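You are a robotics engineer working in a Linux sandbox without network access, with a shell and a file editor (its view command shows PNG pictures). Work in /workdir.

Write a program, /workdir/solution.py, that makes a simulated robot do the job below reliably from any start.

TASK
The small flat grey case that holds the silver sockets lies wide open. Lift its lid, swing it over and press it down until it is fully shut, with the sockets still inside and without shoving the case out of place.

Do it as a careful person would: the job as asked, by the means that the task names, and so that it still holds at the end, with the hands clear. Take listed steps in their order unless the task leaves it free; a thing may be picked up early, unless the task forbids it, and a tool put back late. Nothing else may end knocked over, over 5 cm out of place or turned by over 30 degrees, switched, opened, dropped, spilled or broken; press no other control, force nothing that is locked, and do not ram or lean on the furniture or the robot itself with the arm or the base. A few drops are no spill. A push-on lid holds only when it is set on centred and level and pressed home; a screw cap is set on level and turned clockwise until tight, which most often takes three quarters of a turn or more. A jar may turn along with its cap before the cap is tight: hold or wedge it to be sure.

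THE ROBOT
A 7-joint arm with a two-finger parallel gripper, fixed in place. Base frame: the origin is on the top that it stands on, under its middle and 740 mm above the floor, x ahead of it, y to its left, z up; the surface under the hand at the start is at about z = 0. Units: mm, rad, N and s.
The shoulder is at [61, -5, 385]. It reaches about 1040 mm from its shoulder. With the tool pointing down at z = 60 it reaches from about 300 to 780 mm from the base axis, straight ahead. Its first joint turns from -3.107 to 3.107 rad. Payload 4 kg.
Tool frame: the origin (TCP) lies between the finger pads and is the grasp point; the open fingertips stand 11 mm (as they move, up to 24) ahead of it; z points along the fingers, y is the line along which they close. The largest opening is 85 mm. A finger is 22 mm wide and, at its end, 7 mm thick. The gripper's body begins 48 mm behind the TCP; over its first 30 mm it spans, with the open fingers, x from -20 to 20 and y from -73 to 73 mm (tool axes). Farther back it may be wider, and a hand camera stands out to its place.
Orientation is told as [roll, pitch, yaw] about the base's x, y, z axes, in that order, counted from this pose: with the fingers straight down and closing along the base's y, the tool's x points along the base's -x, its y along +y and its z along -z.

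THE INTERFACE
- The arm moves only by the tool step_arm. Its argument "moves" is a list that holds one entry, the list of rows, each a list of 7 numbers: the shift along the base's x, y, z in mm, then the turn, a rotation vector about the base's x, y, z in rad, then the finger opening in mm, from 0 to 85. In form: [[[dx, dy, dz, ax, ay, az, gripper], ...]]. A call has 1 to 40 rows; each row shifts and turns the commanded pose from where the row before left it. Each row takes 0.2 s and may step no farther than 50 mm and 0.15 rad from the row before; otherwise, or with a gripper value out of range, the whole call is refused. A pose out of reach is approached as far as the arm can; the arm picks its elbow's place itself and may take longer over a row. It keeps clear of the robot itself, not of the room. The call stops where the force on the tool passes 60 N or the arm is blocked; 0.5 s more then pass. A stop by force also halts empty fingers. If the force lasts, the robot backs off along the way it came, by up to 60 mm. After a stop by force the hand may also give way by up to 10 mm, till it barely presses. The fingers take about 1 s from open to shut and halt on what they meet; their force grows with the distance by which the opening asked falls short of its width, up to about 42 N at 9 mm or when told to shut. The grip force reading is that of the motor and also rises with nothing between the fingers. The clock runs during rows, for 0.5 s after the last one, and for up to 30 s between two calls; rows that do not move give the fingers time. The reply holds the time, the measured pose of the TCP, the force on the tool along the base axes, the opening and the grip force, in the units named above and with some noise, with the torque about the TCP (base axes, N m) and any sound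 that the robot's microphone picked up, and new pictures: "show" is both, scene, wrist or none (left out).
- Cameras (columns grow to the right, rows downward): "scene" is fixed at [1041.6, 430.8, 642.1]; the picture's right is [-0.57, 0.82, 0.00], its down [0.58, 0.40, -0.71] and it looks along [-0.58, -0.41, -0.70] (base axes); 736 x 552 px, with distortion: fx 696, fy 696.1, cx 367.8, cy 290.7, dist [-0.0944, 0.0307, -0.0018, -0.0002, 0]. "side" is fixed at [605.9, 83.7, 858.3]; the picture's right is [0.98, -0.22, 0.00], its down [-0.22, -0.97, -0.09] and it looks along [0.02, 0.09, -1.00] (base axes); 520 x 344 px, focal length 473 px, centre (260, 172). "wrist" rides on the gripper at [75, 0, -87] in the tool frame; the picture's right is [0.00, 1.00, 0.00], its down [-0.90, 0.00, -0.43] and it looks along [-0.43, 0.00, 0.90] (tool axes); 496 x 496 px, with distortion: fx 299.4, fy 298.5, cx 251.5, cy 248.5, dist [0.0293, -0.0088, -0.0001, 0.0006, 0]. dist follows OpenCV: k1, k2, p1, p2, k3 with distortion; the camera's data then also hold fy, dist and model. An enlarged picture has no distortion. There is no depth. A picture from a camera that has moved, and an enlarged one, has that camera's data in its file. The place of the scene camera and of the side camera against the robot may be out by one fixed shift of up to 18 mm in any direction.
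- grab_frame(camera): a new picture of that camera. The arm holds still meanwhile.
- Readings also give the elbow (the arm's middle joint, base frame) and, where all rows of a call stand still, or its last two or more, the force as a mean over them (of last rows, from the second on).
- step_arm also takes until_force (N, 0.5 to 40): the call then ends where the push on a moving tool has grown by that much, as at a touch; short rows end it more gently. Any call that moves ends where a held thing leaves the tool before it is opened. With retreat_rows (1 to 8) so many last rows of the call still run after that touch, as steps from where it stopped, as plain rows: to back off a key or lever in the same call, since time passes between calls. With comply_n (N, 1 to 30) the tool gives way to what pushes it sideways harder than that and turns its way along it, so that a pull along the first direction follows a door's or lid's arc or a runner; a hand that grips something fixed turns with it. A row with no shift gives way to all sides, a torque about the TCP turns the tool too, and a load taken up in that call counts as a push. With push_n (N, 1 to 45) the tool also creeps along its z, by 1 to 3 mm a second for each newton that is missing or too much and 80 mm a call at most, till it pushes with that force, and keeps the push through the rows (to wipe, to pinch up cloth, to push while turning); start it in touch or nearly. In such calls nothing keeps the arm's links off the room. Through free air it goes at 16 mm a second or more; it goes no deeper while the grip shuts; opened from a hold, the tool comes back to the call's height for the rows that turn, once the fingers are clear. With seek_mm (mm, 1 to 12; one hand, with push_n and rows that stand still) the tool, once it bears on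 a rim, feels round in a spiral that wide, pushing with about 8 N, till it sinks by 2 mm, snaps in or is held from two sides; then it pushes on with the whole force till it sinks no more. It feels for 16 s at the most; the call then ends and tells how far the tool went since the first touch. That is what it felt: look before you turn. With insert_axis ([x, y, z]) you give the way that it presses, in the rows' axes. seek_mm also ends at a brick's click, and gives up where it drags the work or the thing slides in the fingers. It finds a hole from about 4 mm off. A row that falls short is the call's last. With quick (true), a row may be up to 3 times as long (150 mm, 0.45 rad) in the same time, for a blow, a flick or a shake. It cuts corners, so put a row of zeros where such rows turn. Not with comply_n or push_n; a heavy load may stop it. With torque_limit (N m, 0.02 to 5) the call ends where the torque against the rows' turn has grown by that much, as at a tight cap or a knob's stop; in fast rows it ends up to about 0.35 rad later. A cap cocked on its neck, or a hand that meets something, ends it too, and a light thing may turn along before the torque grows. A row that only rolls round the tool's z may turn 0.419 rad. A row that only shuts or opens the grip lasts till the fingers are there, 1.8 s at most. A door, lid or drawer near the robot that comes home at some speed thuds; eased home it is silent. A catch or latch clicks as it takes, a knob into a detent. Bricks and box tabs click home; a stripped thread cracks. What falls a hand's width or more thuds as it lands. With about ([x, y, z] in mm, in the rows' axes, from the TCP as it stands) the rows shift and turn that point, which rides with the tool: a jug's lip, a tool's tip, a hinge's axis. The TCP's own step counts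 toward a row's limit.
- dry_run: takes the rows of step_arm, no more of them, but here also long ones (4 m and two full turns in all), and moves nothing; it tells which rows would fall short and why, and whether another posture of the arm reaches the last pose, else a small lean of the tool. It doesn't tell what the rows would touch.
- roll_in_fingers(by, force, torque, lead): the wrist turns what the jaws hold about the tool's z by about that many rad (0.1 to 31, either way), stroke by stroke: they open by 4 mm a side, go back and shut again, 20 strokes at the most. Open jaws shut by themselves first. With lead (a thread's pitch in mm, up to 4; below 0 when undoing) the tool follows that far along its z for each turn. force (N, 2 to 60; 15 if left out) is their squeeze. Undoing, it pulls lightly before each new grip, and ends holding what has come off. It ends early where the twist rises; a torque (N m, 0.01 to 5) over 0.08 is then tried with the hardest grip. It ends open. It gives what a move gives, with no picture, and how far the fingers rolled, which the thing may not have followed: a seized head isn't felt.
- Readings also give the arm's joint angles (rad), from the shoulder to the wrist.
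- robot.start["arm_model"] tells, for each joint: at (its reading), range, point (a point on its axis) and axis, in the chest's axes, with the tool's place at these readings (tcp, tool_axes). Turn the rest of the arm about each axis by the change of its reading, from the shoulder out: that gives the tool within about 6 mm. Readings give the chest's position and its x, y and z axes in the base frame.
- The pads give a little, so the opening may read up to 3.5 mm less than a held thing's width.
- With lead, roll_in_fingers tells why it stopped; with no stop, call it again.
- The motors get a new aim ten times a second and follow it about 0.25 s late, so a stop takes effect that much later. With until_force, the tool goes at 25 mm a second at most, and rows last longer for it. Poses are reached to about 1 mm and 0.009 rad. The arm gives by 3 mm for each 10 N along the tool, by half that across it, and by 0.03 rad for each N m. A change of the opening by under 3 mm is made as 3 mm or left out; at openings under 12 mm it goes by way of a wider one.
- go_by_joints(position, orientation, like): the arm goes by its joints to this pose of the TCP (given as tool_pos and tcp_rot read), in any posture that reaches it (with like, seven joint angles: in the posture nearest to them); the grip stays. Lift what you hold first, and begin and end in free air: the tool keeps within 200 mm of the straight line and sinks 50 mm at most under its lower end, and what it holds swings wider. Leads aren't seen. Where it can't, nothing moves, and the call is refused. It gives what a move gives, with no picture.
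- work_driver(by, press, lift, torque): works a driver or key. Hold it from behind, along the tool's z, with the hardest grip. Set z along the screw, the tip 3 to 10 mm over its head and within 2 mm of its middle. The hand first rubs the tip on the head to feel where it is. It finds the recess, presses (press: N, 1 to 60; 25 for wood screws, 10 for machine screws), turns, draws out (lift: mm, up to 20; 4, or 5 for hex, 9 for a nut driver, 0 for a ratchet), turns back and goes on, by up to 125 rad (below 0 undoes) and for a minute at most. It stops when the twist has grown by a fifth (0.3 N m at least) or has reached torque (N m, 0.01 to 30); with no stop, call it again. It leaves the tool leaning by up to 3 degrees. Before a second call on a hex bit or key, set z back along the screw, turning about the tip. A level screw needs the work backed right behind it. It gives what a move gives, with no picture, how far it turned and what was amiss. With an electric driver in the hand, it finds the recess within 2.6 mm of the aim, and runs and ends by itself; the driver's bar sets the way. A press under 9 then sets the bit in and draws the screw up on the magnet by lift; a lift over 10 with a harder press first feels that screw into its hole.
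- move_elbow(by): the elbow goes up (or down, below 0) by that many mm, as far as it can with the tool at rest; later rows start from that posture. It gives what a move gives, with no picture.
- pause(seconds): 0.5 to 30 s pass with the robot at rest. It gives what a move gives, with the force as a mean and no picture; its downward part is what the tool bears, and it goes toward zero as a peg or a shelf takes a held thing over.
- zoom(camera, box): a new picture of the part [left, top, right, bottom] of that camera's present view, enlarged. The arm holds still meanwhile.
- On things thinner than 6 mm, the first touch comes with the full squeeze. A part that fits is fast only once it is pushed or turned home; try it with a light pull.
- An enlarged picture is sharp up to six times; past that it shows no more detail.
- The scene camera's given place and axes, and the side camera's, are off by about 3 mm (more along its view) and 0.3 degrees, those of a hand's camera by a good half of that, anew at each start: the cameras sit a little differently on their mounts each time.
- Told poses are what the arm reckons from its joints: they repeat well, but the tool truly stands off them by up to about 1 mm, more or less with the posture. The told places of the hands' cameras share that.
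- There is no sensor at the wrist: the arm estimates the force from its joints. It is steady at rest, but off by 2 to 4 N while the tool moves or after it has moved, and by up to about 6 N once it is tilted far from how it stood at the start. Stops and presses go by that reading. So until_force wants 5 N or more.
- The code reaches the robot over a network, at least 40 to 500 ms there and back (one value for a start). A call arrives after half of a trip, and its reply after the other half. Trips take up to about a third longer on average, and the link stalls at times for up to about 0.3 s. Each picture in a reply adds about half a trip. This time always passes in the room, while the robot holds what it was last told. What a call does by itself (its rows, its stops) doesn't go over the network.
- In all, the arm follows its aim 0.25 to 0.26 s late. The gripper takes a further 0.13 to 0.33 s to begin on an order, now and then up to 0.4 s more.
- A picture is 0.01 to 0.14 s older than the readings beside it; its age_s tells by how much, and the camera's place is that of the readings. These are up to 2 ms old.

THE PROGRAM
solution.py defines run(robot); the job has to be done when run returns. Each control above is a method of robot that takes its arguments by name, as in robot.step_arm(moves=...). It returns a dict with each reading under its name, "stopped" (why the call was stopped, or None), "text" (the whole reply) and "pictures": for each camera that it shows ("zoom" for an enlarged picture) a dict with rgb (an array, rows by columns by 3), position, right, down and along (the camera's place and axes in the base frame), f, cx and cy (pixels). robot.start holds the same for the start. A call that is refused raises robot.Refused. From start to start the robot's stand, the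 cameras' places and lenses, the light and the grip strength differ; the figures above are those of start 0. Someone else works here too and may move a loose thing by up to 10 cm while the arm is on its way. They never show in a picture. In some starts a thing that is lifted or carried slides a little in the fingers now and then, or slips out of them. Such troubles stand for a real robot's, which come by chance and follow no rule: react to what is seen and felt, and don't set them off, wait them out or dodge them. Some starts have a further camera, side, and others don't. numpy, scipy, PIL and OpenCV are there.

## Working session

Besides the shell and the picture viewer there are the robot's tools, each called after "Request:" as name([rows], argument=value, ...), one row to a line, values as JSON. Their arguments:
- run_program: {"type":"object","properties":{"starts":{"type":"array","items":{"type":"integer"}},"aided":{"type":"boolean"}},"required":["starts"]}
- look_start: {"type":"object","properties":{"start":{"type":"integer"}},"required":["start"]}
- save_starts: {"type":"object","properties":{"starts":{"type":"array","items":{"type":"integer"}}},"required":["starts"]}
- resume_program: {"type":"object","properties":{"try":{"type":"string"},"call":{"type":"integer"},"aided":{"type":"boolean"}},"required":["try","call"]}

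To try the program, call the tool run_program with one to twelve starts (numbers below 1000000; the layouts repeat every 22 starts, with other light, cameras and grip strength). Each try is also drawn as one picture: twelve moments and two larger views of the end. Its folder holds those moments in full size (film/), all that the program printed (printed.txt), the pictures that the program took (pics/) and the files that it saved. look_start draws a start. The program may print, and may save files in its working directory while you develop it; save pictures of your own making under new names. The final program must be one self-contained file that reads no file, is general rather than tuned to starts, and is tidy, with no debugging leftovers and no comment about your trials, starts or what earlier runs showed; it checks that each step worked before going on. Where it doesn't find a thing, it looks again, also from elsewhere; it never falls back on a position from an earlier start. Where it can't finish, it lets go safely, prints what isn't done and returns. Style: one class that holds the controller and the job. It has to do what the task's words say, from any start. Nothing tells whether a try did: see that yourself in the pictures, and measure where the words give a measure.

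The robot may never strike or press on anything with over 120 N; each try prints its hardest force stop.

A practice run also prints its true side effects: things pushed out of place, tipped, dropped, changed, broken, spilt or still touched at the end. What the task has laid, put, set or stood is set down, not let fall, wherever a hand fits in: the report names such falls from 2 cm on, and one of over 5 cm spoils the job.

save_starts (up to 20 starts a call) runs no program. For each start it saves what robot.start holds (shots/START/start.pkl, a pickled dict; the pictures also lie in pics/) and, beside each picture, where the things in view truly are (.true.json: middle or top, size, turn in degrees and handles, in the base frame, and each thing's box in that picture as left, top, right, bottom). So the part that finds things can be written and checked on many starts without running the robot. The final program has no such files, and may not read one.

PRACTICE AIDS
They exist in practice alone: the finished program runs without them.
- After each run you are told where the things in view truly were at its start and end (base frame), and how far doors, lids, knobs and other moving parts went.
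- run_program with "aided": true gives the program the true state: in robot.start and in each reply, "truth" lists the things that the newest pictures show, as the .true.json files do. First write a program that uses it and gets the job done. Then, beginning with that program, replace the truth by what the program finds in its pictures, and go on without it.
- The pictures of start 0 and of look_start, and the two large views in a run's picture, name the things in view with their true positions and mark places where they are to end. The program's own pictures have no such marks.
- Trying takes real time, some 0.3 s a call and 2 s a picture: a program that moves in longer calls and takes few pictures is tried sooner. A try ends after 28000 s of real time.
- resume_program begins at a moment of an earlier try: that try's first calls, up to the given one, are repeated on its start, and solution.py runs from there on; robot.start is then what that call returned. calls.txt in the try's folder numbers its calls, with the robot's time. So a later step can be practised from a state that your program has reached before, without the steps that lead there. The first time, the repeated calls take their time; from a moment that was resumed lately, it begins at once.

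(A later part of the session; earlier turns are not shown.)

View /workdir/pics/m_scene.png

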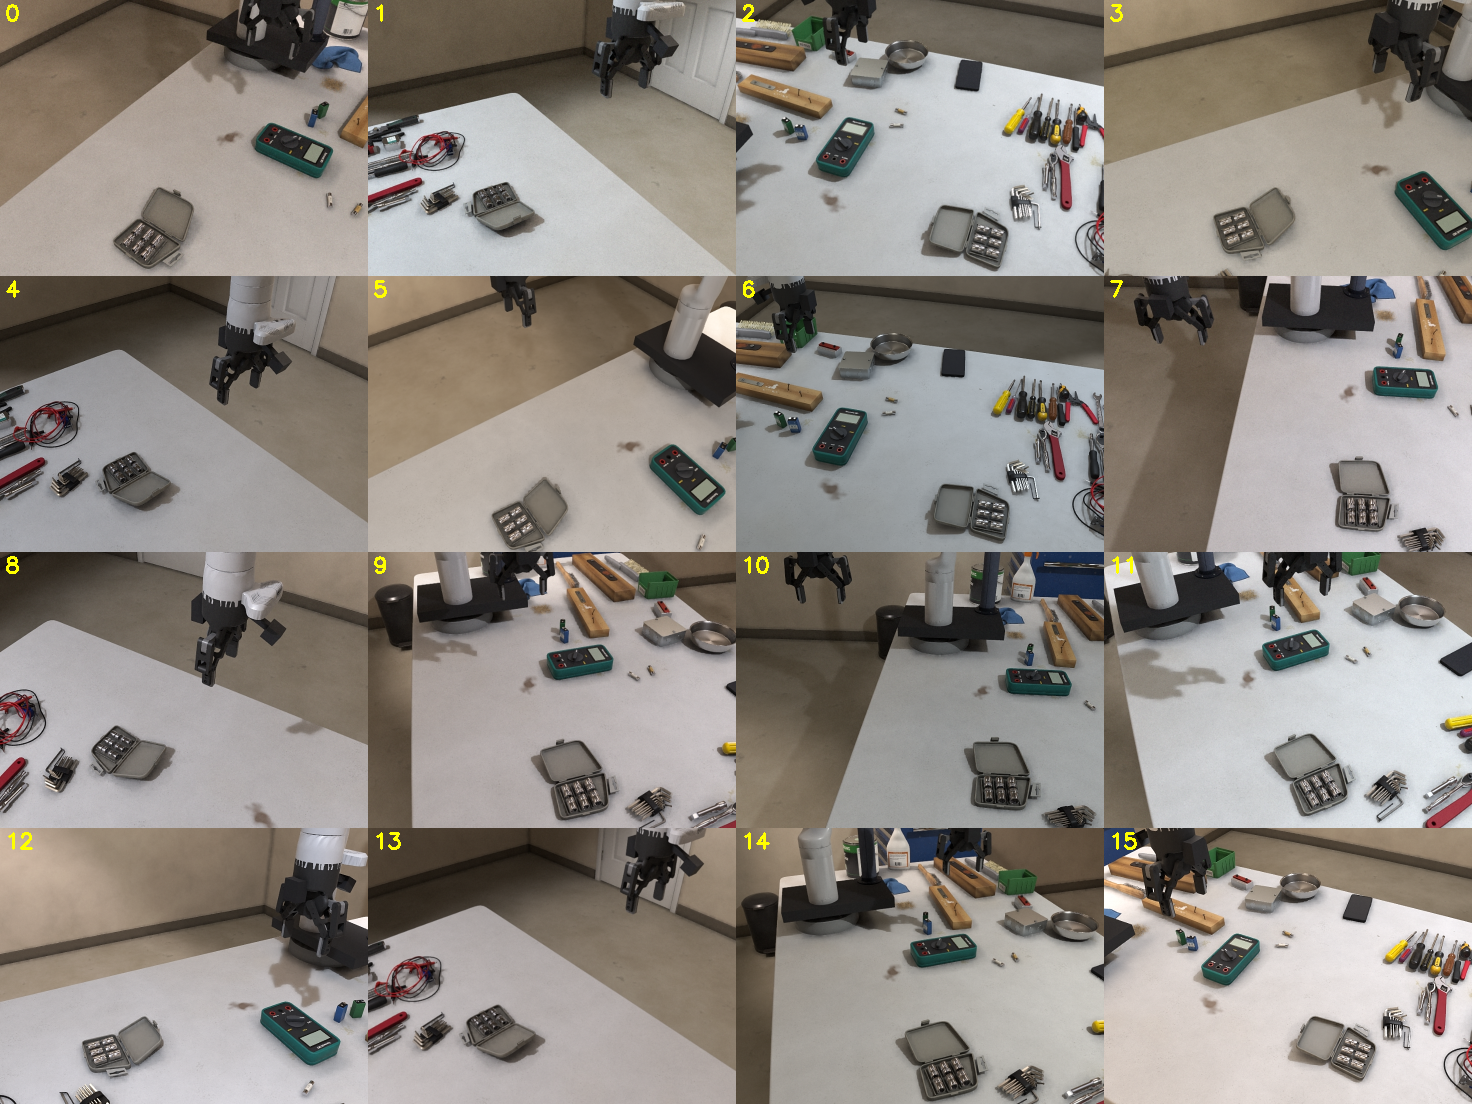

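View /workdir/pics/m_side.png

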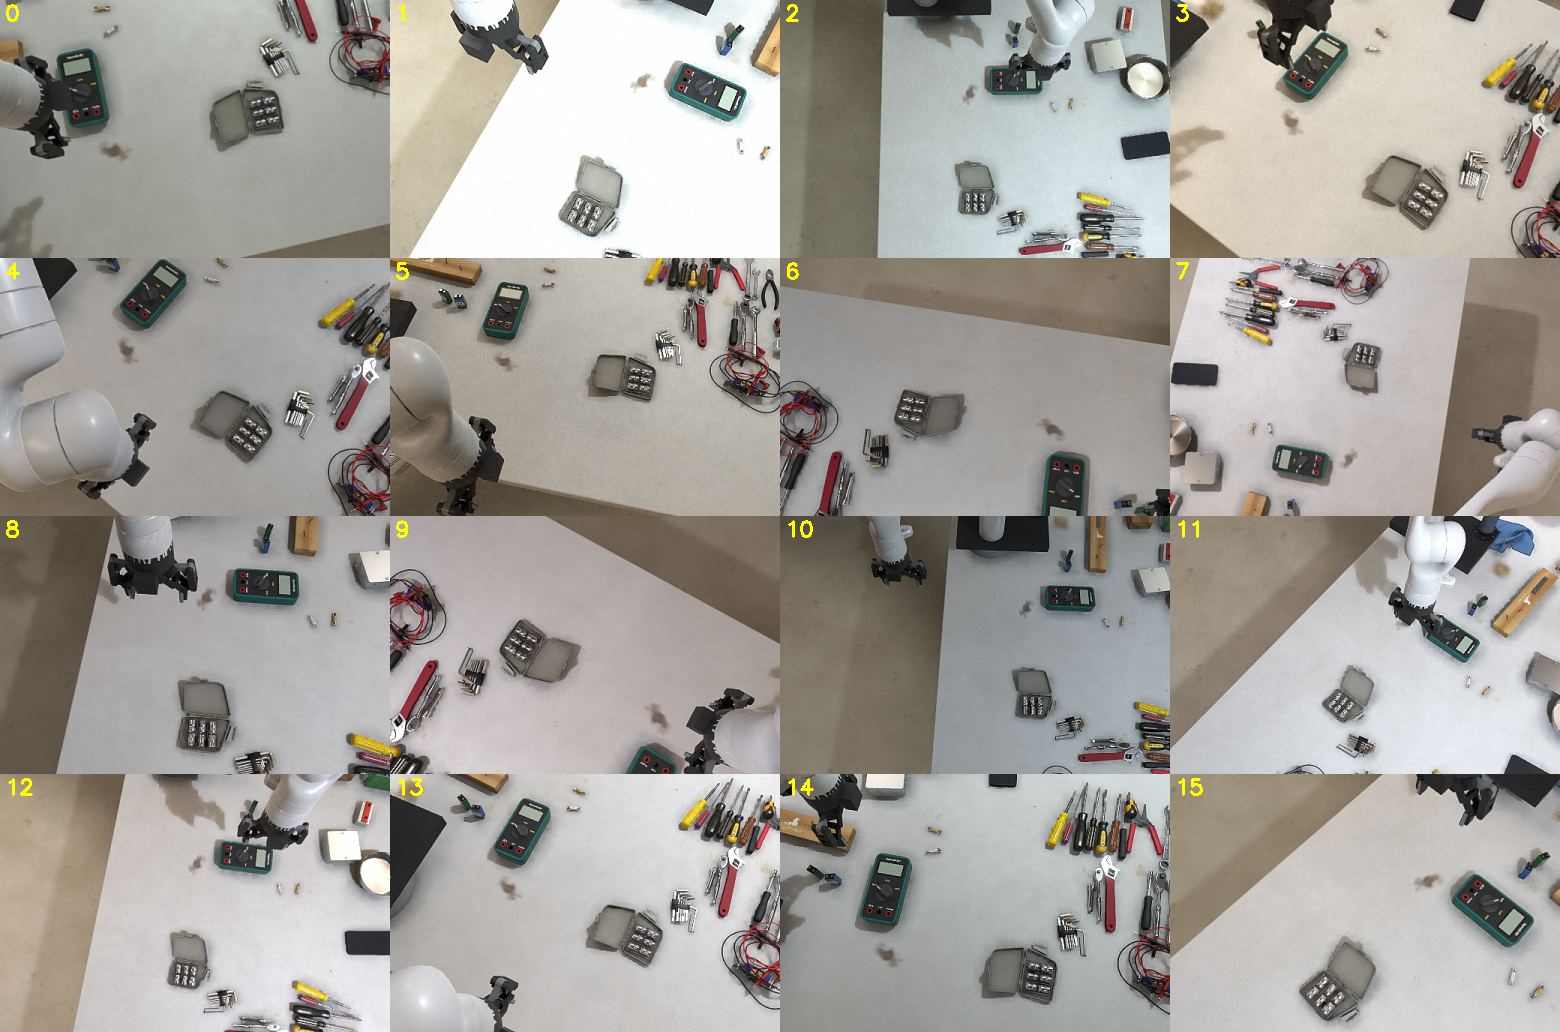

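```bash
cd /workdir; cat > explore1.py <<'EOF'
import numpy as np, pickle
from scipy.spatial.transform import Rotation as Rot
R0=np.diag([-1.,1,-1])
def run(robot):
    st=robot.start
    pos=np.array(st['tool_pos']); R=Rot.from_euler('xyz',st['tcp_rot']).as_matrix()@R0
    lid=[o for o in st['truth'] if o['name']=='socket case lid'][0]
    P=np.array(lid['pivot'])
    state={'p':pos,'R':R}
    def go(p,R,g=85,show=None):
        d=np.array(p)-state['p']; rv=Rot.from_matrix(R@state['R'].T).as_rotvec()
        n=int(max(np.ceil(np.linalg.norm(d)/35),np.ceil(np.linalg.norm(rv)/0.12),1))
        rows=[list(map(float,[*(d/n),*(rv/n),g]))]*n
        kw={'show':show} if show else {}
        r=robot.step_arm(moves=[rows+[[0,0,0,0,0,0,g]]*2],**kw)
        state['p']=np.array(p,float);state['R']=R
        print(r['text'][:400])
        return r
    pics=[]
    def look(target,dist,yaw,pitch):
        R=Rot.from_euler('xyz',[0,pitch,yaw]).as_matrix()@R0
        al=R@np.array([-0.43,0,0.9027]); dn=R@np.array([-0.9027,0,-0.43])
        d=al-0.28*dn; d/=np.linalg.norm(d)
        cam=np.array(target)-dist*d
        p=cam-R@np.array([75,0,-87.])
        r=go(p,R,show='wrist')
        pics.append(r['pictures']['wrist'])
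        z=robot.zoom(camera='wrist',box=[100,15,400,315])
        pics.append(z['pictures']['zoom'])
        print({k:(v if k!='rgb' else v.shape) for k,v in z['pictures']['zoom'].items()})
    c=P+[5,0,0]
    look(c,250,0,0)
    look(c,220,0,-0.6)
    look(c,220,1.2,-0.6)
    look(c,220,-1.2,-0.6)
    look(c,200,1.5,-0.95)
    look(c,220,0,0)
    for cam in ['scene','side']:
        r=robot.grab_frame(camera=cam)
        pics.append(r['pictures'][cam])
    pickle.dump(pics,open('explore1.pkl','wb'))
EOF
cp explore1.py solution.py
```

```text
(no output)
```

Request:
run_program(starts=[1], aided=true)

```text
start 1: the program ran to its end; ended at 27 s after 14 calls; force stops 0; side effects: none; picture: runs/003_start1/film.png
truly, at the start (base frame, mm): socket case lid middle [616.0, 159.0, 12.0], turned to 165.0 degrees (shut 0.0, open 165.0); socket case catch middle [577.0, 150.0, 37.0], turned to -0.0 degrees (shut 0.0, open 25.0); 8 mm socket middle [683.0, 130.0, 11.0], turned -90.0 degrees; 11 mm socket middle [683.0, 154.0, 11.0], turned -90.0 degrees; 10 mm socket middle [714.0, 130.0, 11.0], turned 90.0 degrees; 12 mm socket middle [714.0, 154.0, 11.0], turned 90.0 degrees; 13 mm socket middle [683.0, 178.0, 11.0], turned -90.0 degrees; socket case middle [700.0, 170.0, 6.0], turned 90.0 degrees; 14 mm socket middle [714.0, 178.0, 12.0], turned 90.0 degrees
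truly, at the end (base frame, mm): socket case lid middle [616.0, 159.0, 12.0], turned to 165.0 degrees (shut 0.0, open 165.0); 14 mm socket middle [714.0, 178.0, 12.0], turned 90.0 degrees; 12 mm socket middle [714.0, 154.0, 11.0], turned 90.0 degrees; 11 mm socket middle [683.0, 154.0, 11.0], turned -90.0 degrees; 13 mm socket middle [683.0, 178.0, 11.0], turned -90.0 degrees; 10 mm socket middle [714.0, 130.0, 11.0], turned 90.0 degrees; 8 mm socket middle [683.0, 130.0, 11.0], turned -90.0 degrees; socket case middle [700.0, 170.0, 6.0], turned 90.0 degrees; socket case catch middle [577.0, 150.0, 37.0], turned to -0.0 degrees (shut 0.0, open 25.0); 3 mm hex key middle [759.0, 267.0, 17.0], turned 16.0 degrees; 2.5 mm hex key middle [765.0, 267.0, 17.0], turned 16.0 degrees; 2.2 mm hex key middle [769.0, 267.0, 17.0], turned 16.0 degrees; 2 mm hex key middle [772.0, 267.0, 17.0], turned 16.0 degrees; 1.5 mm hex key middle [776.0, 268.0, 17.0], turned 16.0 degrees; 1.3 mm hex key middle [779.0, 268.0, 17.0], turned 16.0 degrees; 6 mm hex key middle [750.0, 278.0, 12.0], turned 16.0 degrees
truly, parts that move: socket case lid turns from 0 (shut) to 165 (open) degrees: 165 at the start, 165 to 165 on the way, 165 at the end; socket case catch turns from 0 (shut) to 25 (open) degrees: -0 at the start, -0 to -0 on the way, -0 at the end
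0.63, 1.17]
moment: [-0.15, 0.08, 0.03]
opening: 85.1
gripper_force: 0.0
joint angles: [0.417, 1.089, 0.899, 1.592, -1.546, 1.314, -0.881]
elbow: [406.0, 145.0, 576.0]
joints allow a turn about the tool's z of: [2.094, -3.84]
chest position: [-0.2, 0.1, 384.9]
chest axes: [[1.0, 0.0,
{'position': array([606.6,  19.7, 169.9]), 'right': array([-0.9327,  0.3606,  0.0028]), 'down': array([0.1821, 0.464 , 0.8669]), 'along': array([ 0.3113,  0.809 , -0.4985]), 'f': 498.9, 'cx': 250.6, 'cy': 384.7, 'age_s': 0.043, 'rgb': (496, 496, 3)}
time: 15.5
tool_pos: [646.1, 201.3, 139.6]
tcp_rot: [0.003, -0.599, -1.199]
force: [2.2, 0.1, 0.9]
mean force: [2.12, 0.04, 1.2]
moment: [0.07, 0.21, -0.14]
opening: 85.1
gripper_force: 0.0
joint angles: [0.623, 1.107, 0.037, 1.066, -2.545, -1.19, -2.093]
elbow: [368.9, 215.1, 573.0]
joints allow a turn about the tool's z of: [1.222, -5.411]
chest position: [-0.2, 0.1, 384.9]
chest axes: [[1.0, 0.
{'position': array([605.6, 305.5, 169.6]), 'right': array([0.9309, 0.3652, 0.0047]), 'down': array([ 0.1798, -0.4695,  0.8645]), 'along': array([ 0.318 , -0.8039, -0.5028]), 'f': 498.9, 'cx': 250.6, 'cy': 384.7, 'age_s': 0.033, 'rgb': (496, 496, 3)}
time: 22.0
tool_pos: [657.4, 94.8, 109.6]
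tcp_rot: [0.0, -0.948, 1.501]
force: [0.2, -0.2, 0.5]
mean force: [0.01, -0.23, -0.05]
moment: [0.04, 0.1, -0.05]
opening: 85.1
gripper_force: 0.1
joint angles: [0.138, 1.382, 0.89, 1.232, -1.705, 1.778, -0.634]
elbow: [470.9, 49.1, 459.0]
joints allow a turn about the tool's z of: [2.269, -3.665]
chest position: [-0.2, 0.1, 384.9]
chest axes: [[1.0, 0.0, 
{'position': array([649.6, -18.4, 100. ]), 'right': array([-0.9975,  0.0703, -0.0011]), 'down': array([0.0114, 0.1766, 0.9843]), 'along': array([ 0.0695,  0.9818, -0.177 ]), 'f': 498.9, 'cx': 250.6, 'cy': 384.7, 'age_s': 0.049, 'rgb': (496, 496, 3)}
time: 26.4
tool_pos: [700.1, 160.9, 142.7]
tcp_rot: [0.002, -0.002, 0.0]
force: [-0.3, 0.4, 0.7]
mean force: [-0.69, 0.57, 1.08]
moment: [-0.09, -0.17, 0.11]
opening: 85.1
gripper_force: 0.1
joint angles: [0.637, 1.33, 1.302, 0.934, -1.22, 1.504, -2.889]
elbow: [396.2, 235.9, 478.9]
joints allow a turn about the tool's z of: [0.175, -6.283]
chest position: [-0.2, 0.1, 384.9]
chest axes: [[1.0, 0.0
{'position': array([625.2, 161.3, 230.4]), 'right': array([-0.    ,  1.    ,  0.0021]), 'down': array([ 9.018e-01, -9.000e-04,  4.322e-01]), 'along': array([ 0.4322,  0.0019, -0.9018]), 'f': 498.9, 'cx': 250.6, 'cy': 384.7, 'age_s': 0.025, 'rgb': (496, 496, 3)}
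```

```bash
cd /workdir; ls runs/003_start1 runs/003_start1/pics; cat runs/003_start1/calls.txt | cut -c1-150; python3 -c "
import pickle,cv2,numpy as np
p=pickle.load(open('runs/003_start1/explore1.pkl','rb'))
ims=[p[i]['rgb'][:,:,::-1] for i in (1,3,5,7,9,10)]
cv2.imwrite('pics/e1.png',np.vstack([np.hstack(ims[:3]),np.hstack(ims[3:])]))
"
```

```text
runs/003_start1:
calls.txt
explore1.pkl
film
film.png
pics
printed.txt
solution.py

runs/003_start1/pics:
000_scene.json
000_scene.png
000_side.json
000_side.png
000_wrist.json
000_wrist.png
001_wrist.json
001_wrist.png
002_zoom.json
002_zoom.png
003_wrist.json
003_wrist.png
005_zoom.json
005_zoom.png
006_wrist.json
006_wrist.png
007_zoom.json
007_zoom.png
008_wrist.json
008_wrist.png
010_zoom.json
010_zoom.png
011_wrist.json
011_wrist.png
013_zoom.json
013_zoom.png
014_wrist.json
014_wrist.png
015_zoom.json
015_zoom.png
016_scene.json
016_scene.png
017_side.json
017_side.png
1 3.0 s step_arm
2 3.2 s zoom
3 6.3 s step_arm
4 6.5 s zoom
5 9.7 s step_arm
6 9.9 s zoom
7 15.5 s step_arm
8 15.7 s zoom
9 22.0 s step_arm
10 22.3 s zoom
11 26.4 s step_arm
12 26.6 s zoom
13 26.8 s grab_frame
14 27.1 s grab_frame
```

View /workdir/pics/e1.png

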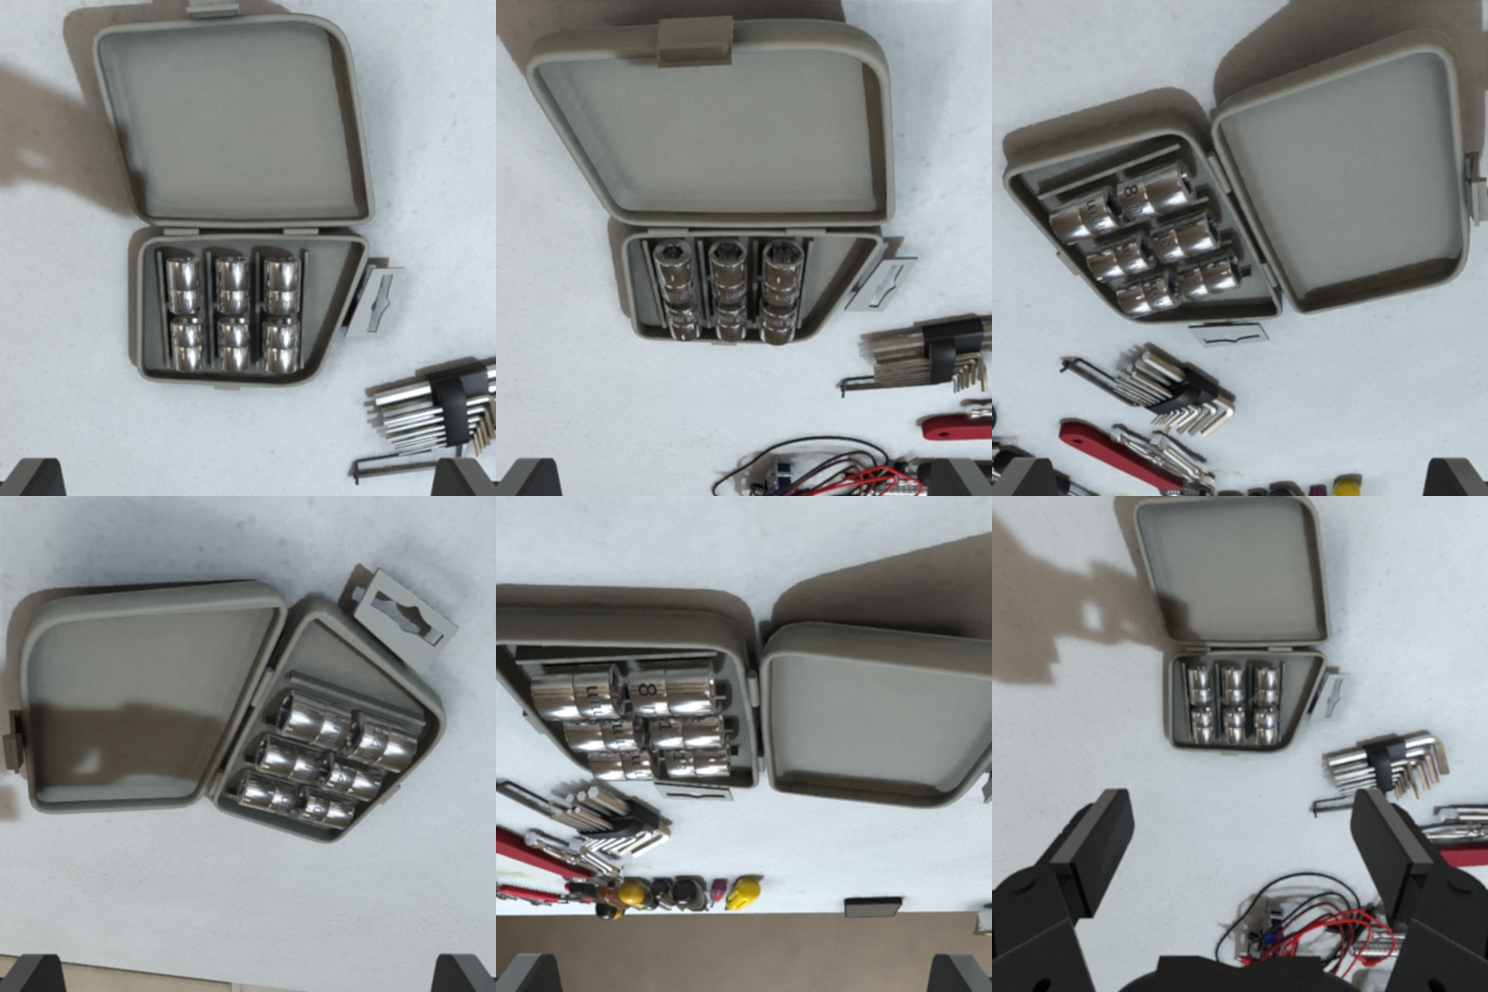

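```bash
cd /workdir; cat > rect.py <<'EOF'
import pickle,cv2,numpy as np
def project(p,X):
    d=X-p['position']; z=d@p['along']; x=d@p['right']/z; y=d@p['down']/z
    if 'dist' in p and p['dist'] is not None:
        k1,k2,p1,p2,k3=p['dist']; r2=x*x+y*y; g=1+k1*r2+k2*r2*r2+k3*r2**3
        x,y=x*g+2*p1*x*y+p2*(r2+2*x*x), y*g+p1*(r2+2*y*y)+2*p2*x*y
    return np.stack([p['f']*x+p['cx'],p.get('fy',p['f'])*y+p['cy']],-1)
def rect(p,O,e1,e2,a0,a1,b0,b1,s=5,grid=True):
    a=np.arange(a0*s,a1*s)/s; b=np.arange(b0*s,b1*s)/s
    X=np.array(O)+a[:,None,None]*np.array(e1)+b[None,:,None]*np.array(e2)
    uv=project(p,X).astype(np.float32)
    im=cv2.remap(np.ascontiguousarray(p['rgb'][:,:,::-1]),uv[...,0],uv[...,1],cv2.INTER_CUBIC)
    if grid:
        for v in range(int(np.ceil(a0/10))*10,a1,10):
            for w in range(int(np.ceil(b0/10))*10,b1,10):
                cv2.circle(im,((w-b0)*s,(v-a0)*s),1,(0,0,255),-1)
            cv2.putText(im,str(v),(0,(v-a0)*s+4),0,0.4,(0,255,255),1)
        for w in range(int(np.ceil(b0/10))*10,b1,10): cv2.putText(im,str(w),((w-b0)*s-8,10),0,0.4,(0,255,255),1)
    return im
if __name__=='__main__':
    p=pickle.load(open('runs/003_start1/explore1.pkl','rb'))
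    t=np.radians(165)
    rows=[]
    for i in (1,7):
        rows.append(np.hstack([rect(p[i],[657,150,11],[1,0,0],[0,1,0],-10,100,-60,100),rect(p[i],[657,150,12],[np.cos(t),0,np.sin(t)],[0,1,0],-10,100,-60,90)]))
    cv2.imwrite('pics/e2.png',np.vstack(rows))
EOF
python3 rect.py
```

```text
(no output)
```

View /workdir/pics/e2.png

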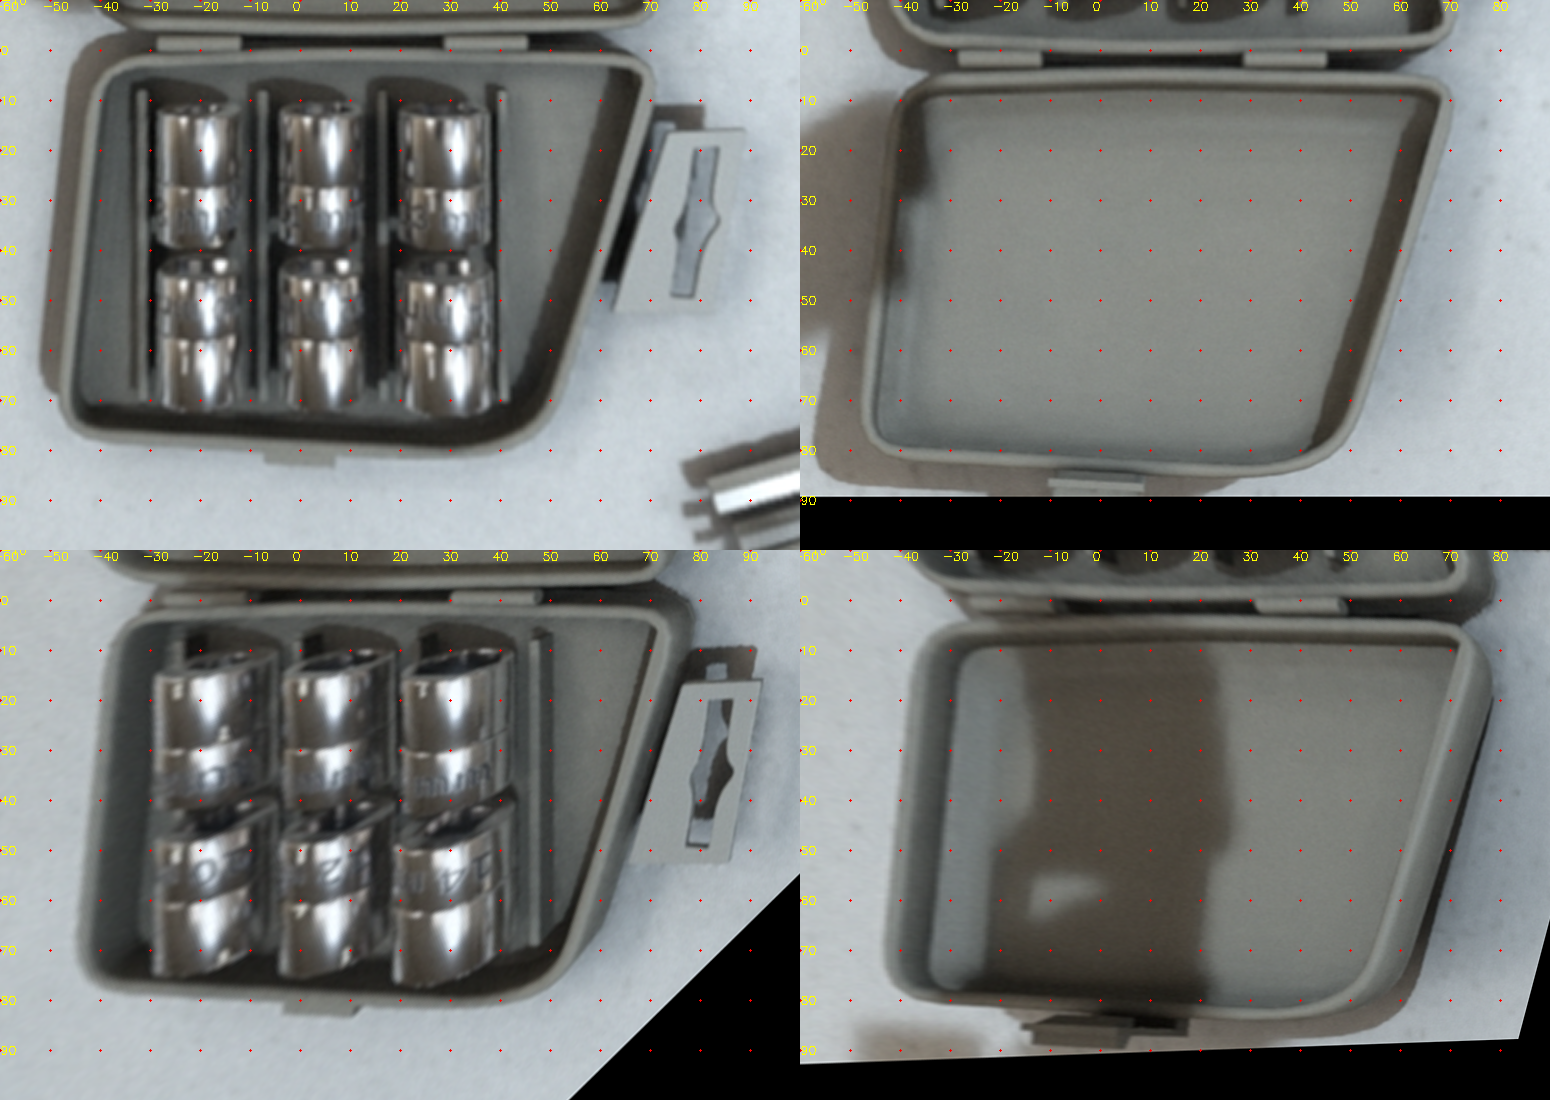

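```bash
cd /workdir; cat > mech1.py <<'EOF'
import numpy as np, pickle
from scipy.spatial.transform import Rotation as Rot
R0=np.diag([-1.,1,-1])
Z=np.array([0,0,1.])
def run(robot):
    st=robot.start
    pos=np.array(st['tool_pos']); R=Rot.from_euler('xyz',st['tcp_rot']).as_matrix()@R0
    lid=[o for o in st['truth'] if o['name']=='socket case lid'][0]
    H=np.array(lid['pivot'])+[0,-12,0]
    u=np.array([1.,0,0]); v=np.cross(Z,u)
    S={'p':pos,'R':R}
    def rows_to(p,R,g,step=35):
        d=np.array(p)-S['p']; rv=Rot.from_matrix(R@S['R'].T).as_rotvec()
        n=int(max(np.ceil(np.linalg.norm(d)/step),np.ceil(np.linalg.norm(rv)/0.12),1))
        S['p']=np.array(p,float);S['R']=R
        return [list(map(float,[*(d/n),*(rv/n),g]))]*n
    def rep(tag,r):
        t={o['name']:o for o in r.get('truth',[])}
        print(tag,r['tool_pos'],np.round(S['p'],1),r['force'],r['stopped'],[l for l in r['text'].split('\n') if 'sound' in l or 'hear' in l],
              'lid',t.get('socket case lid',{}).get('now'),t.get('socket case lid',{}).get('pivot'),'catch',t.get('socket case catch',{}).get('now'))
    def ori(phi):
        z=np.sin(phi)*u-np.cos(phi)*Z; x=np.cos(phi)*u+np.sin(phi)*Z
        return np.column_stack([x,np.cross(z,x),z])
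    g=30; tip=23.2
    phi=np.radians(45); Rw=ori(phi)
    def tcp(corner,R): return corner-R@np.array([11,0,tip])
    r=robot.go_by_joints(position=list(tcp(H-110*u+120*Z,Rw)),orientation=list(Rot.from_matrix(Rw@R0.T).as_euler('xyz')))
    print(r['text'])
    S['p']=np.array(r['tool_pos']);S['R']=Rot.from_euler('xyz',r['tcp_rot']).as_matrix()@R0
    r=robot.step_arm(moves=[rows_to(tcp(H-100*u+60*Z,Rw),Rw,g)+[[0,0,0,0,0,0,g]]*3],show='both'); rep('pre',r)
    r=robot.step_arm(moves=[rows_to(tcp(H-100*u+6.5*Z,Rw),Rw,g,10)],show='both'); rep('down',r)
    def corner(th,rad=70,n=12):
        e=np.cos(th)*u+np.sin(th)*Z; nn=-np.sin(th)*u+np.cos(th)*Z
        c=H+rad*e+n*nn
        low=-22*Rw[:,0]
        if low@nn<0: c=c-low
        return c
    r=robot.step_arm(moves=[rows_to(tcp(H-78*u+6.5*Z,Rw),Rw,g,4)],show='both'); rep('under',r)
    for th0,th1 in [(165,150),(150,130),(130,110),(110,90),(90,70),(70,45),(45,20),(20,8)]:
        rows=[]
        for th in np.linspace(th0,th1,6)[1:]:
            rad=np.interp(th,[130,165],[70,77])
            rows+=rows_to(tcp(corner(np.radians(th),rad),Rw),Rw,g,10)
        r=robot.step_arm(moves=[rows],show='both'); rep(th1,r)
    for k in range(4):
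        r=robot.step_arm(moves=[rows_to(S['p']-4*Z,Rw,g,2)+[[0,0,0,0,0,0,g]]*2],show='wrist'); rep('press',r)
        if r['force'][2]>25: break
    r=robot.step_arm(moves=[rows_to(S['p']+60*Z-60*u,Rw,g,20)],show='both'); rep('up',r)
EOF
cp mech1.py solution.py
```

```text
(no output)
```

Request:
run_program(starts=[2], aided=true)

```text
start 2: the program ran to its end; ended at 32 s after 17 calls; force stops 0; side effects: none; picture: runs/004_start2/film.png
truly, at the start (base frame, mm): socket case lid middle [666.0, 159.0, 12.0], turned to 165.0 degrees (shut 0.0, open 165.0); multimeter dial middle [340.0, 286.0, 39.0], turned to -60.0 degrees (shut -60.0, open 60.0); multimeter middle [340.0, 300.0, 17.0], turned 0.0 degrees; 10 A cartridge fuse middle [430.0, 430.0, 5.0], turned 22.0 degrees; nine-volt battery middle [200.0, 300.0, 24.0], turned 14.0 degrees; 16 A cartridge fuse middle [420.0, 490.0, 5.0], turned -9.0 degrees; old nail middle [166.0, 409.0, 34.0], turned -5.0 degrees; nine-volt battery middle [150.0, 310.0, 24.0], turned -21.0 degrees; socket case catch middle [627.0, 150.0, 37.0], turned to -0.0 degrees (shut 0.0, open 25.0); old nail middle [113.0, 433.0, 34.0], turned -5.0 degrees; junction box cover middle [260.0, 620.0, 41.0], turned 9.0 degrees; junction box middle [260.0, 620.0, 20.0], turned 9.0 degrees
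truly, at the end (base frame, mm): socket case lid middle [745.0, 159.0, 22.0], turned to -0.0 degrees (shut 0.0, open 165.0); 11 mm socket middle [731.0, 154.0, 11.0], turned -91.0 degrees; 8 mm socket middle [730.0, 130.0, 11.0], turned -91.0 degrees; 13 mm socket middle [731.0, 181.0, 12.0], turned -91.0 degrees; 12 mm socket middle [762.0, 154.0, 11.0], turned 89.0 degrees; socket case middle [748.0, 170.0, 6.0], turned 89.0 degrees; 14 mm socket middle [762.0, 175.0, 12.0], turned 89.0 degrees; 10 mm socket middle [761.0, 130.0, 11.0], turned 89.0 degrees; socket case catch middle [790.0, 149.0, 9.0], turned to -0.0 degrees (shut 0.0, open 25.0); 3 mm hex key middle [809.0, 267.0, 17.0], turned 16.0 degrees; 2.5 mm hex key middle [815.0, 267.0, 17.0], turned 16.0 degrees; 2.2 mm hex key middle [819.0, 267.0, 17.0], turned 16.0 degrees; 6 mm hex key middle [800.0, 278.0, 12.0], turned 16.0 degrees; 2 mm hex key middle [822.0, 267.0, 17.0], turned 16.0 degrees; 5 mm hex key middle [809.0, 278.0, 12.0], turned 16.0 degrees; 1.5 mm hex key middle [826.0, 268.0, 17.0], turned 16.0 degrees
truly, parts that move: socket case lid turns from 0 (shut) to 165 (open) degrees: 165 at the start, -0 to 165 on the way, -0 at the end; multimeter dial turns from -60 (shut) to 60 (open) degrees: -60 at the start, -60 to -60 on the way, -60 at the end; socket case catch turns from 0 (shut) to 25 (open) degrees: -0 at the start, -0 to 9.9 on the way, -0 at the end
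time: 6.5
tool_pos: [572.3, 149.8, 140.5]
tcp_rot: [0.004, 0.783, -3.134]
force: [-1.6, 5.0, -0.9]
moment: [-0.62, -0.1, -0.36]
opening: 85.1
gripper_force: 0.0
joint angles: [0.25, 0.85, -0.297, 2.244, -0.653, -0.841, 0.314]
elbow: [366.1, 72.1, 664.0]
chest position: [0.0, -0.1, 384.9]
chest axes: [[1.0, 0.0, 0.0], [0.0, 1.0, 0.0], [0.0, 0.0, 1.0]]
pre [582.8, 150.1, 80.5] [582.8 150.   80.6] [-3.3, 1.2, -1.3] None [] lid 165.0 [707.0, 162.0, 12.0] catch -0.0
down [583.4, 149.9, 27.5] [582.8 150.   27.1] [-4.1, 0.8, -0.4] None [] lid 165.0 [707.0, 162.0, 12.0] catch -0.0
under [605.9, 150.2, 27.3] [604.8 150.   27.1] [-3.6, 1.3, -2.0] None [] lid 165.0 [707.0, 162.0, 12.0] catch -0.0
150 [613.6, 150.0, 47.4] [612.7 150.   47.2] [-4.6, 1.8, -2.6] None [] lid 149.9 [710.0, 162.0, 12.0] catch -0.0
130 [629.2, 150.0, 67.6] [628.6 150.   66.5] [-3.2, 3.7, -2.6] None [] lid 132.5 [714.0, 162.0, 12.0] catch -0.0
110 [648.3, 150.0, 82.9] [647.6 150.   82.3] [-3.2, 4.1, -2.2] None [] lid 113.7 [715.0, 163.0, 12.0] catch -0.0
90 [672.3, 150.3, 91.1] [670.8 150.   90.6] [-3.2, 2.7, 0.2] None [] lid 93.2 [715.0, 163.0, 12.0] catch -0.0
70 [696.2, 150.7, 91.1] [695.5 150.   90.5] [-4.5, 2.6, -0.4] None [] lid 73.8 [715.0, 163.0, 12.0] catch -0.0
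45 [724.0, 149.7, 78.3] [723.8 150.   78.6] [-3.9, 1.8, -0.8] None [] lid 3.8 [715.0, 163.0, 12.0] catch 1.6
20 [761.1, 149.6, 71.7] [760.  150.   71.4] [-2.8, 1.5, -1.1] None [] lid 4.2 [715.0, 163.0, 12.0] catch -0.0
8 [766.7, 150.1, 58.5] [766.  150.   57.8] [-2.9, 2.8, -1.9] None [] lid 4.2 [715.0, 163.0, 12.0] catch -0.0
press [766.6, 150.3, 54.5] [766.  150.   53.8] [-3.0, 2.6, -1.4] None [] lid 4.2 [715.0, 163.0, 12.0] catch -0.0
press [767.1, 150.4, 52.2] [766.  150.   49.8] [-3.7, 2.4, 2.4] None [] lid 2.3 [715.0, 163.0, 12.0] catch 9.9
press [767.0, 150.4, 49.6] [766.  150.   45.8] [-4.7, 2.1, 3.2] None ['heard: click'] lid -0.0 [715.0, 163.0, 12.0] catch -0.0
press [768.0, 150.8, 49.5] [766.  150.   41.8] [-5.9, 1.9, 7.4] None [] lid -0.0 [716.0, 163.0, 12.0] catch -0.0
up [706.7, 150.3, 102.9] [706.  150.  101.8] [-3.5, 1.5, -1.3] None [] lid -0.0 [705.0, 163.0, 12.0] catch -0.0
```

View /workdir/runs/004_start2/film.png

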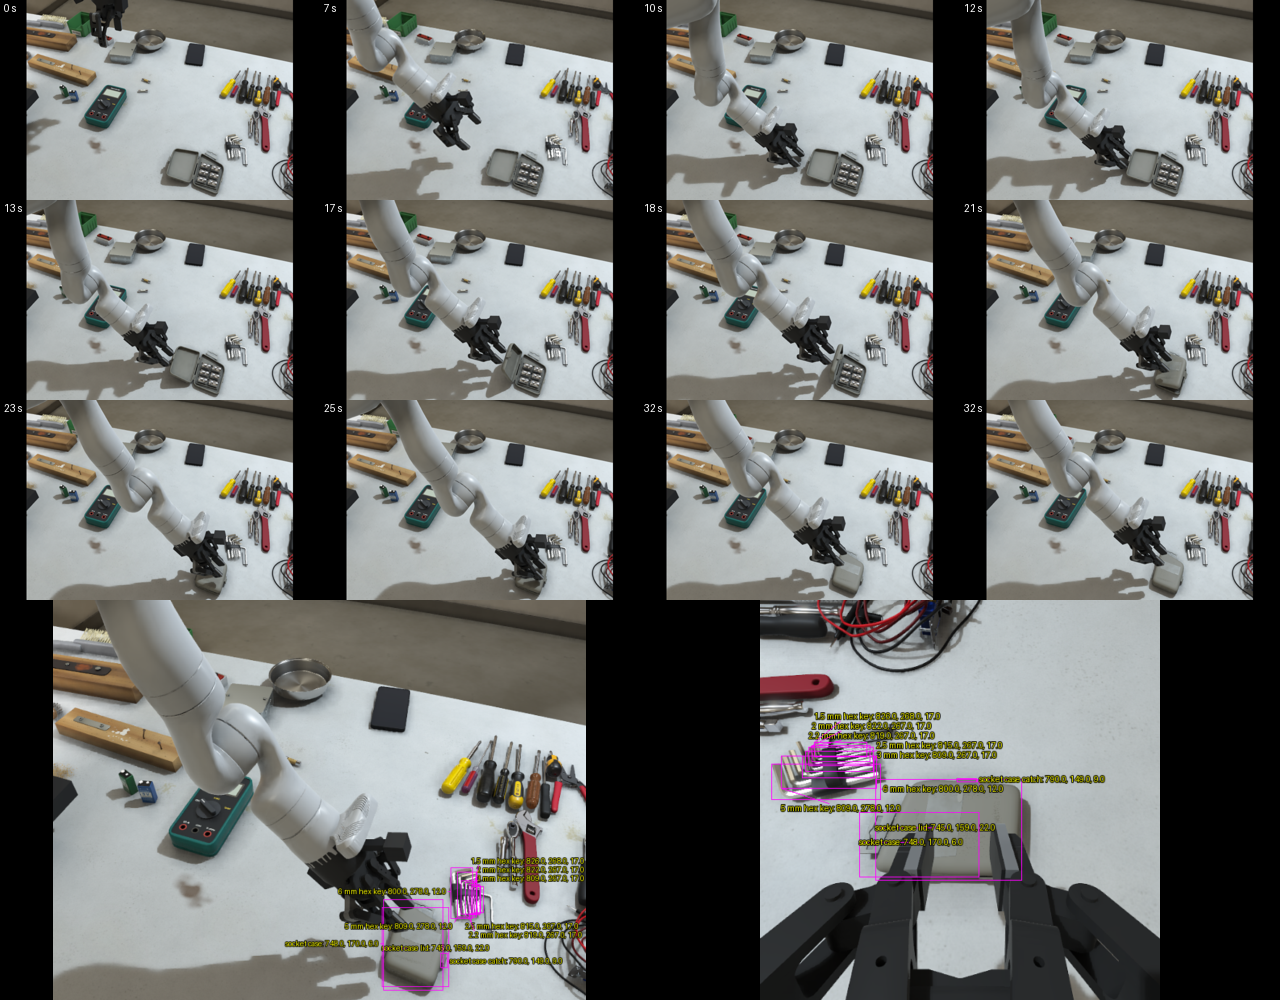

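```bash
cd /workdir; cat > mont.py <<'EOF'
import sys,glob,cv2,numpy as np
def mont(files,out,w=372,cols=4,crop=None):
    ims=[]
    for f in files:
        im=cv2.imread(f)
        if crop: im=im[crop[1]:crop[3],crop[0]:crop[2]]
        im=cv2.resize(im,(w,int(w*im.shape[0]/im.shape[1])),interpolation=cv2.INTER_AREA if w<im.shape[1] else cv2.INTER_CUBIC)
        cv2.putText(im,f.split('/')[-1][:-4],(5,15),0,0.5,(0,255,255),1); ims.append(im)
    h=max(i.shape[0] for i in ims); ims=[np.pad(i,((0,h-i.shape[0]),(0,0),(0,0))) for i in ims]
    while len(ims)%cols: ims.append(ims[0]*0)
    cv2.imwrite(out,np.vstack([np.hstack(ims[k:k+cols]) for k in range(0,len(ims),cols)]))
if __name__=='__main__':
    mont(sorted(glob.glob(sys.argv[1])),sys.argv[2],int(sys.argv[3]),int(sys.argv[4]),eval(sys.argv[5]) if len(sys.argv)>5 else None)
EOF
python3 mont.py 'runs/004_start2/pics/*wrist.png' pics/m.png 260 6
```

```text
(no output)
```

View /workdir/pics/m.png

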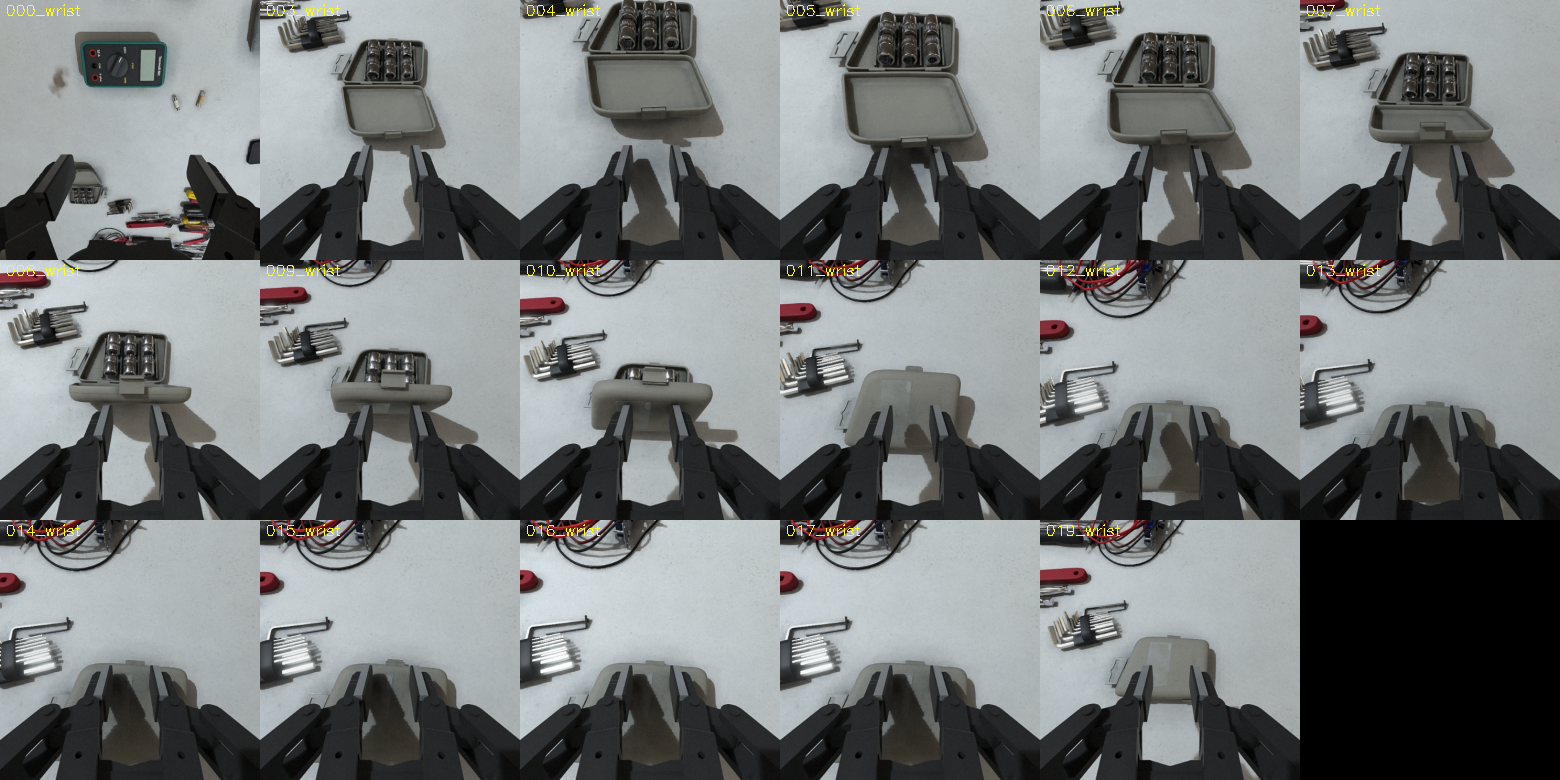

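```bash
cd /workdir; cat > mech2.py <<'EOF'
import numpy as np, pickle
from scipy.spatial.transform import Rotation as Rot
R0=np.diag([-1.,1,-1])
Z=np.array([0,0,1.])
VAR={410:('top',0,45),528:('top',3,45),395:('top',-3,45),494:('side',0,45),542:('side',4,45),501:('side',-4,45),286:('top',0,35),469:('top',3,35)}
def run(robot):
    st=robot.start
    mode,err,phid=VAR[int(round(st['tool_pos'][0]))]
    lid=[o for o in st['truth'] if o['name']=='socket case lid'][0]
    print('RES',mode,err,phid,lid['pivot'])
    H=np.array(lid['pivot'])+[err,-12,0]
    u=np.array([1.,0,0]); v=np.cross(Z,u)
    S={}
    def rows_to(p,R,g,step=35):
        d=np.array(p)-S['p']; rv=Rot.from_matrix(R@S['R'].T).as_rotvec()
        n=int(max(np.ceil(np.linalg.norm(d)/step),np.ceil(np.linalg.norm(rv)/0.12),1))
        S['p']=np.array(p,float);S['R']=R
        return [list(map(float,[*(d/n),*(rv/n),g]))]*n
    def rep(tag,r):
        t={o['name']:o for o in r.get('truth',[])}
        print('RES',tag,r['tool_pos'],np.round(S['p'],1),r['force'],r['stopped'],[l for l in r['text'].split('\n') if 'hear' in l],
              'lid',t.get('socket case lid',{}).get('now'),t.get('socket case lid',{}).get('pivot'))
    phi=np.radians(phid)
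    z=np.sin(phi)*u-np.cos(phi)*Z; up=np.cos(phi)*u+np.sin(phi)*Z
    if mode=='top':
        Rw=np.column_stack([up,np.cross(z,up),z]); g=30; off=23.2*z+11*up; wid=22; rad=77; 
    else:
        Rw=np.column_stack([np.cross(up,z),up,z]); g=50; off=20.5*z-25*up; wid=7; rad=70; H=H+8*v
    def tcp(c): return c-off
    r=robot.go_by_joints(position=list(tcp(H-110*u+120*Z)),orientation=list(Rot.from_matrix(Rw@R0.T).as_euler('xyz')))
    S['p']=np.array(r['tool_pos']);S['R']=Rot.from_euler('xyz',r['tcp_rot']).as_matrix()@R0
    def corner(th,rad,n=12):
        e=np.cos(th)*u+np.sin(th)*Z; nn=-np.sin(th)*u+np.cos(th)*Z
        return H+rad*e+n*nn
    zc=-12+wid*np.sin(phi)
    r=robot.step_arm(moves=[rows_to(tcp(H-105*u+60*Z),Rw,g)+[[0,0,0,0,0,0,g]]*3+rows_to(tcp(H-105*u+(zc+8)*Z),Rw,g,15)]); rep('pre',r)
    r=robot.step_arm(moves=[rows_to(tcp(H-105*u+(zc-5)*Z),Rw,g,1)],until_force=5); rep('touch',r)
    print('RES low corner z',np.array(r['tool_pos'])[2]+off[2]-wid*np.sin(phi))
    S['p']=np.array(r['tool_pos'])
    r=robot.step_arm(moves=[rows_to(tcp(H-105*u+(zc+4)*Z),Rw,g,10)]); rep('up',r)
    S['p']=np.array(r['tool_pos'])
    c0=corner(np.radians(165),rad); c0[2]=H[2]+zc+3
    r=robot.step_arm(moves=[rows_to(tcp(c0),Rw,g,5)],show='wrist'); rep('under',r)
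    for th0,th1 in [(165,135),(135,85),(85,50)]:
        rows=[]
        for th in np.linspace(th0,th1,11)[1:]:
            rows+=rows_to(tcp(corner(np.radians(th),rad)),Rw,g,10)
        r=robot.step_arm(moves=[rows],show='wrist'); rep(th1,r)
EOF
cp mech2.py solution.py
```

```text
(no output)
```

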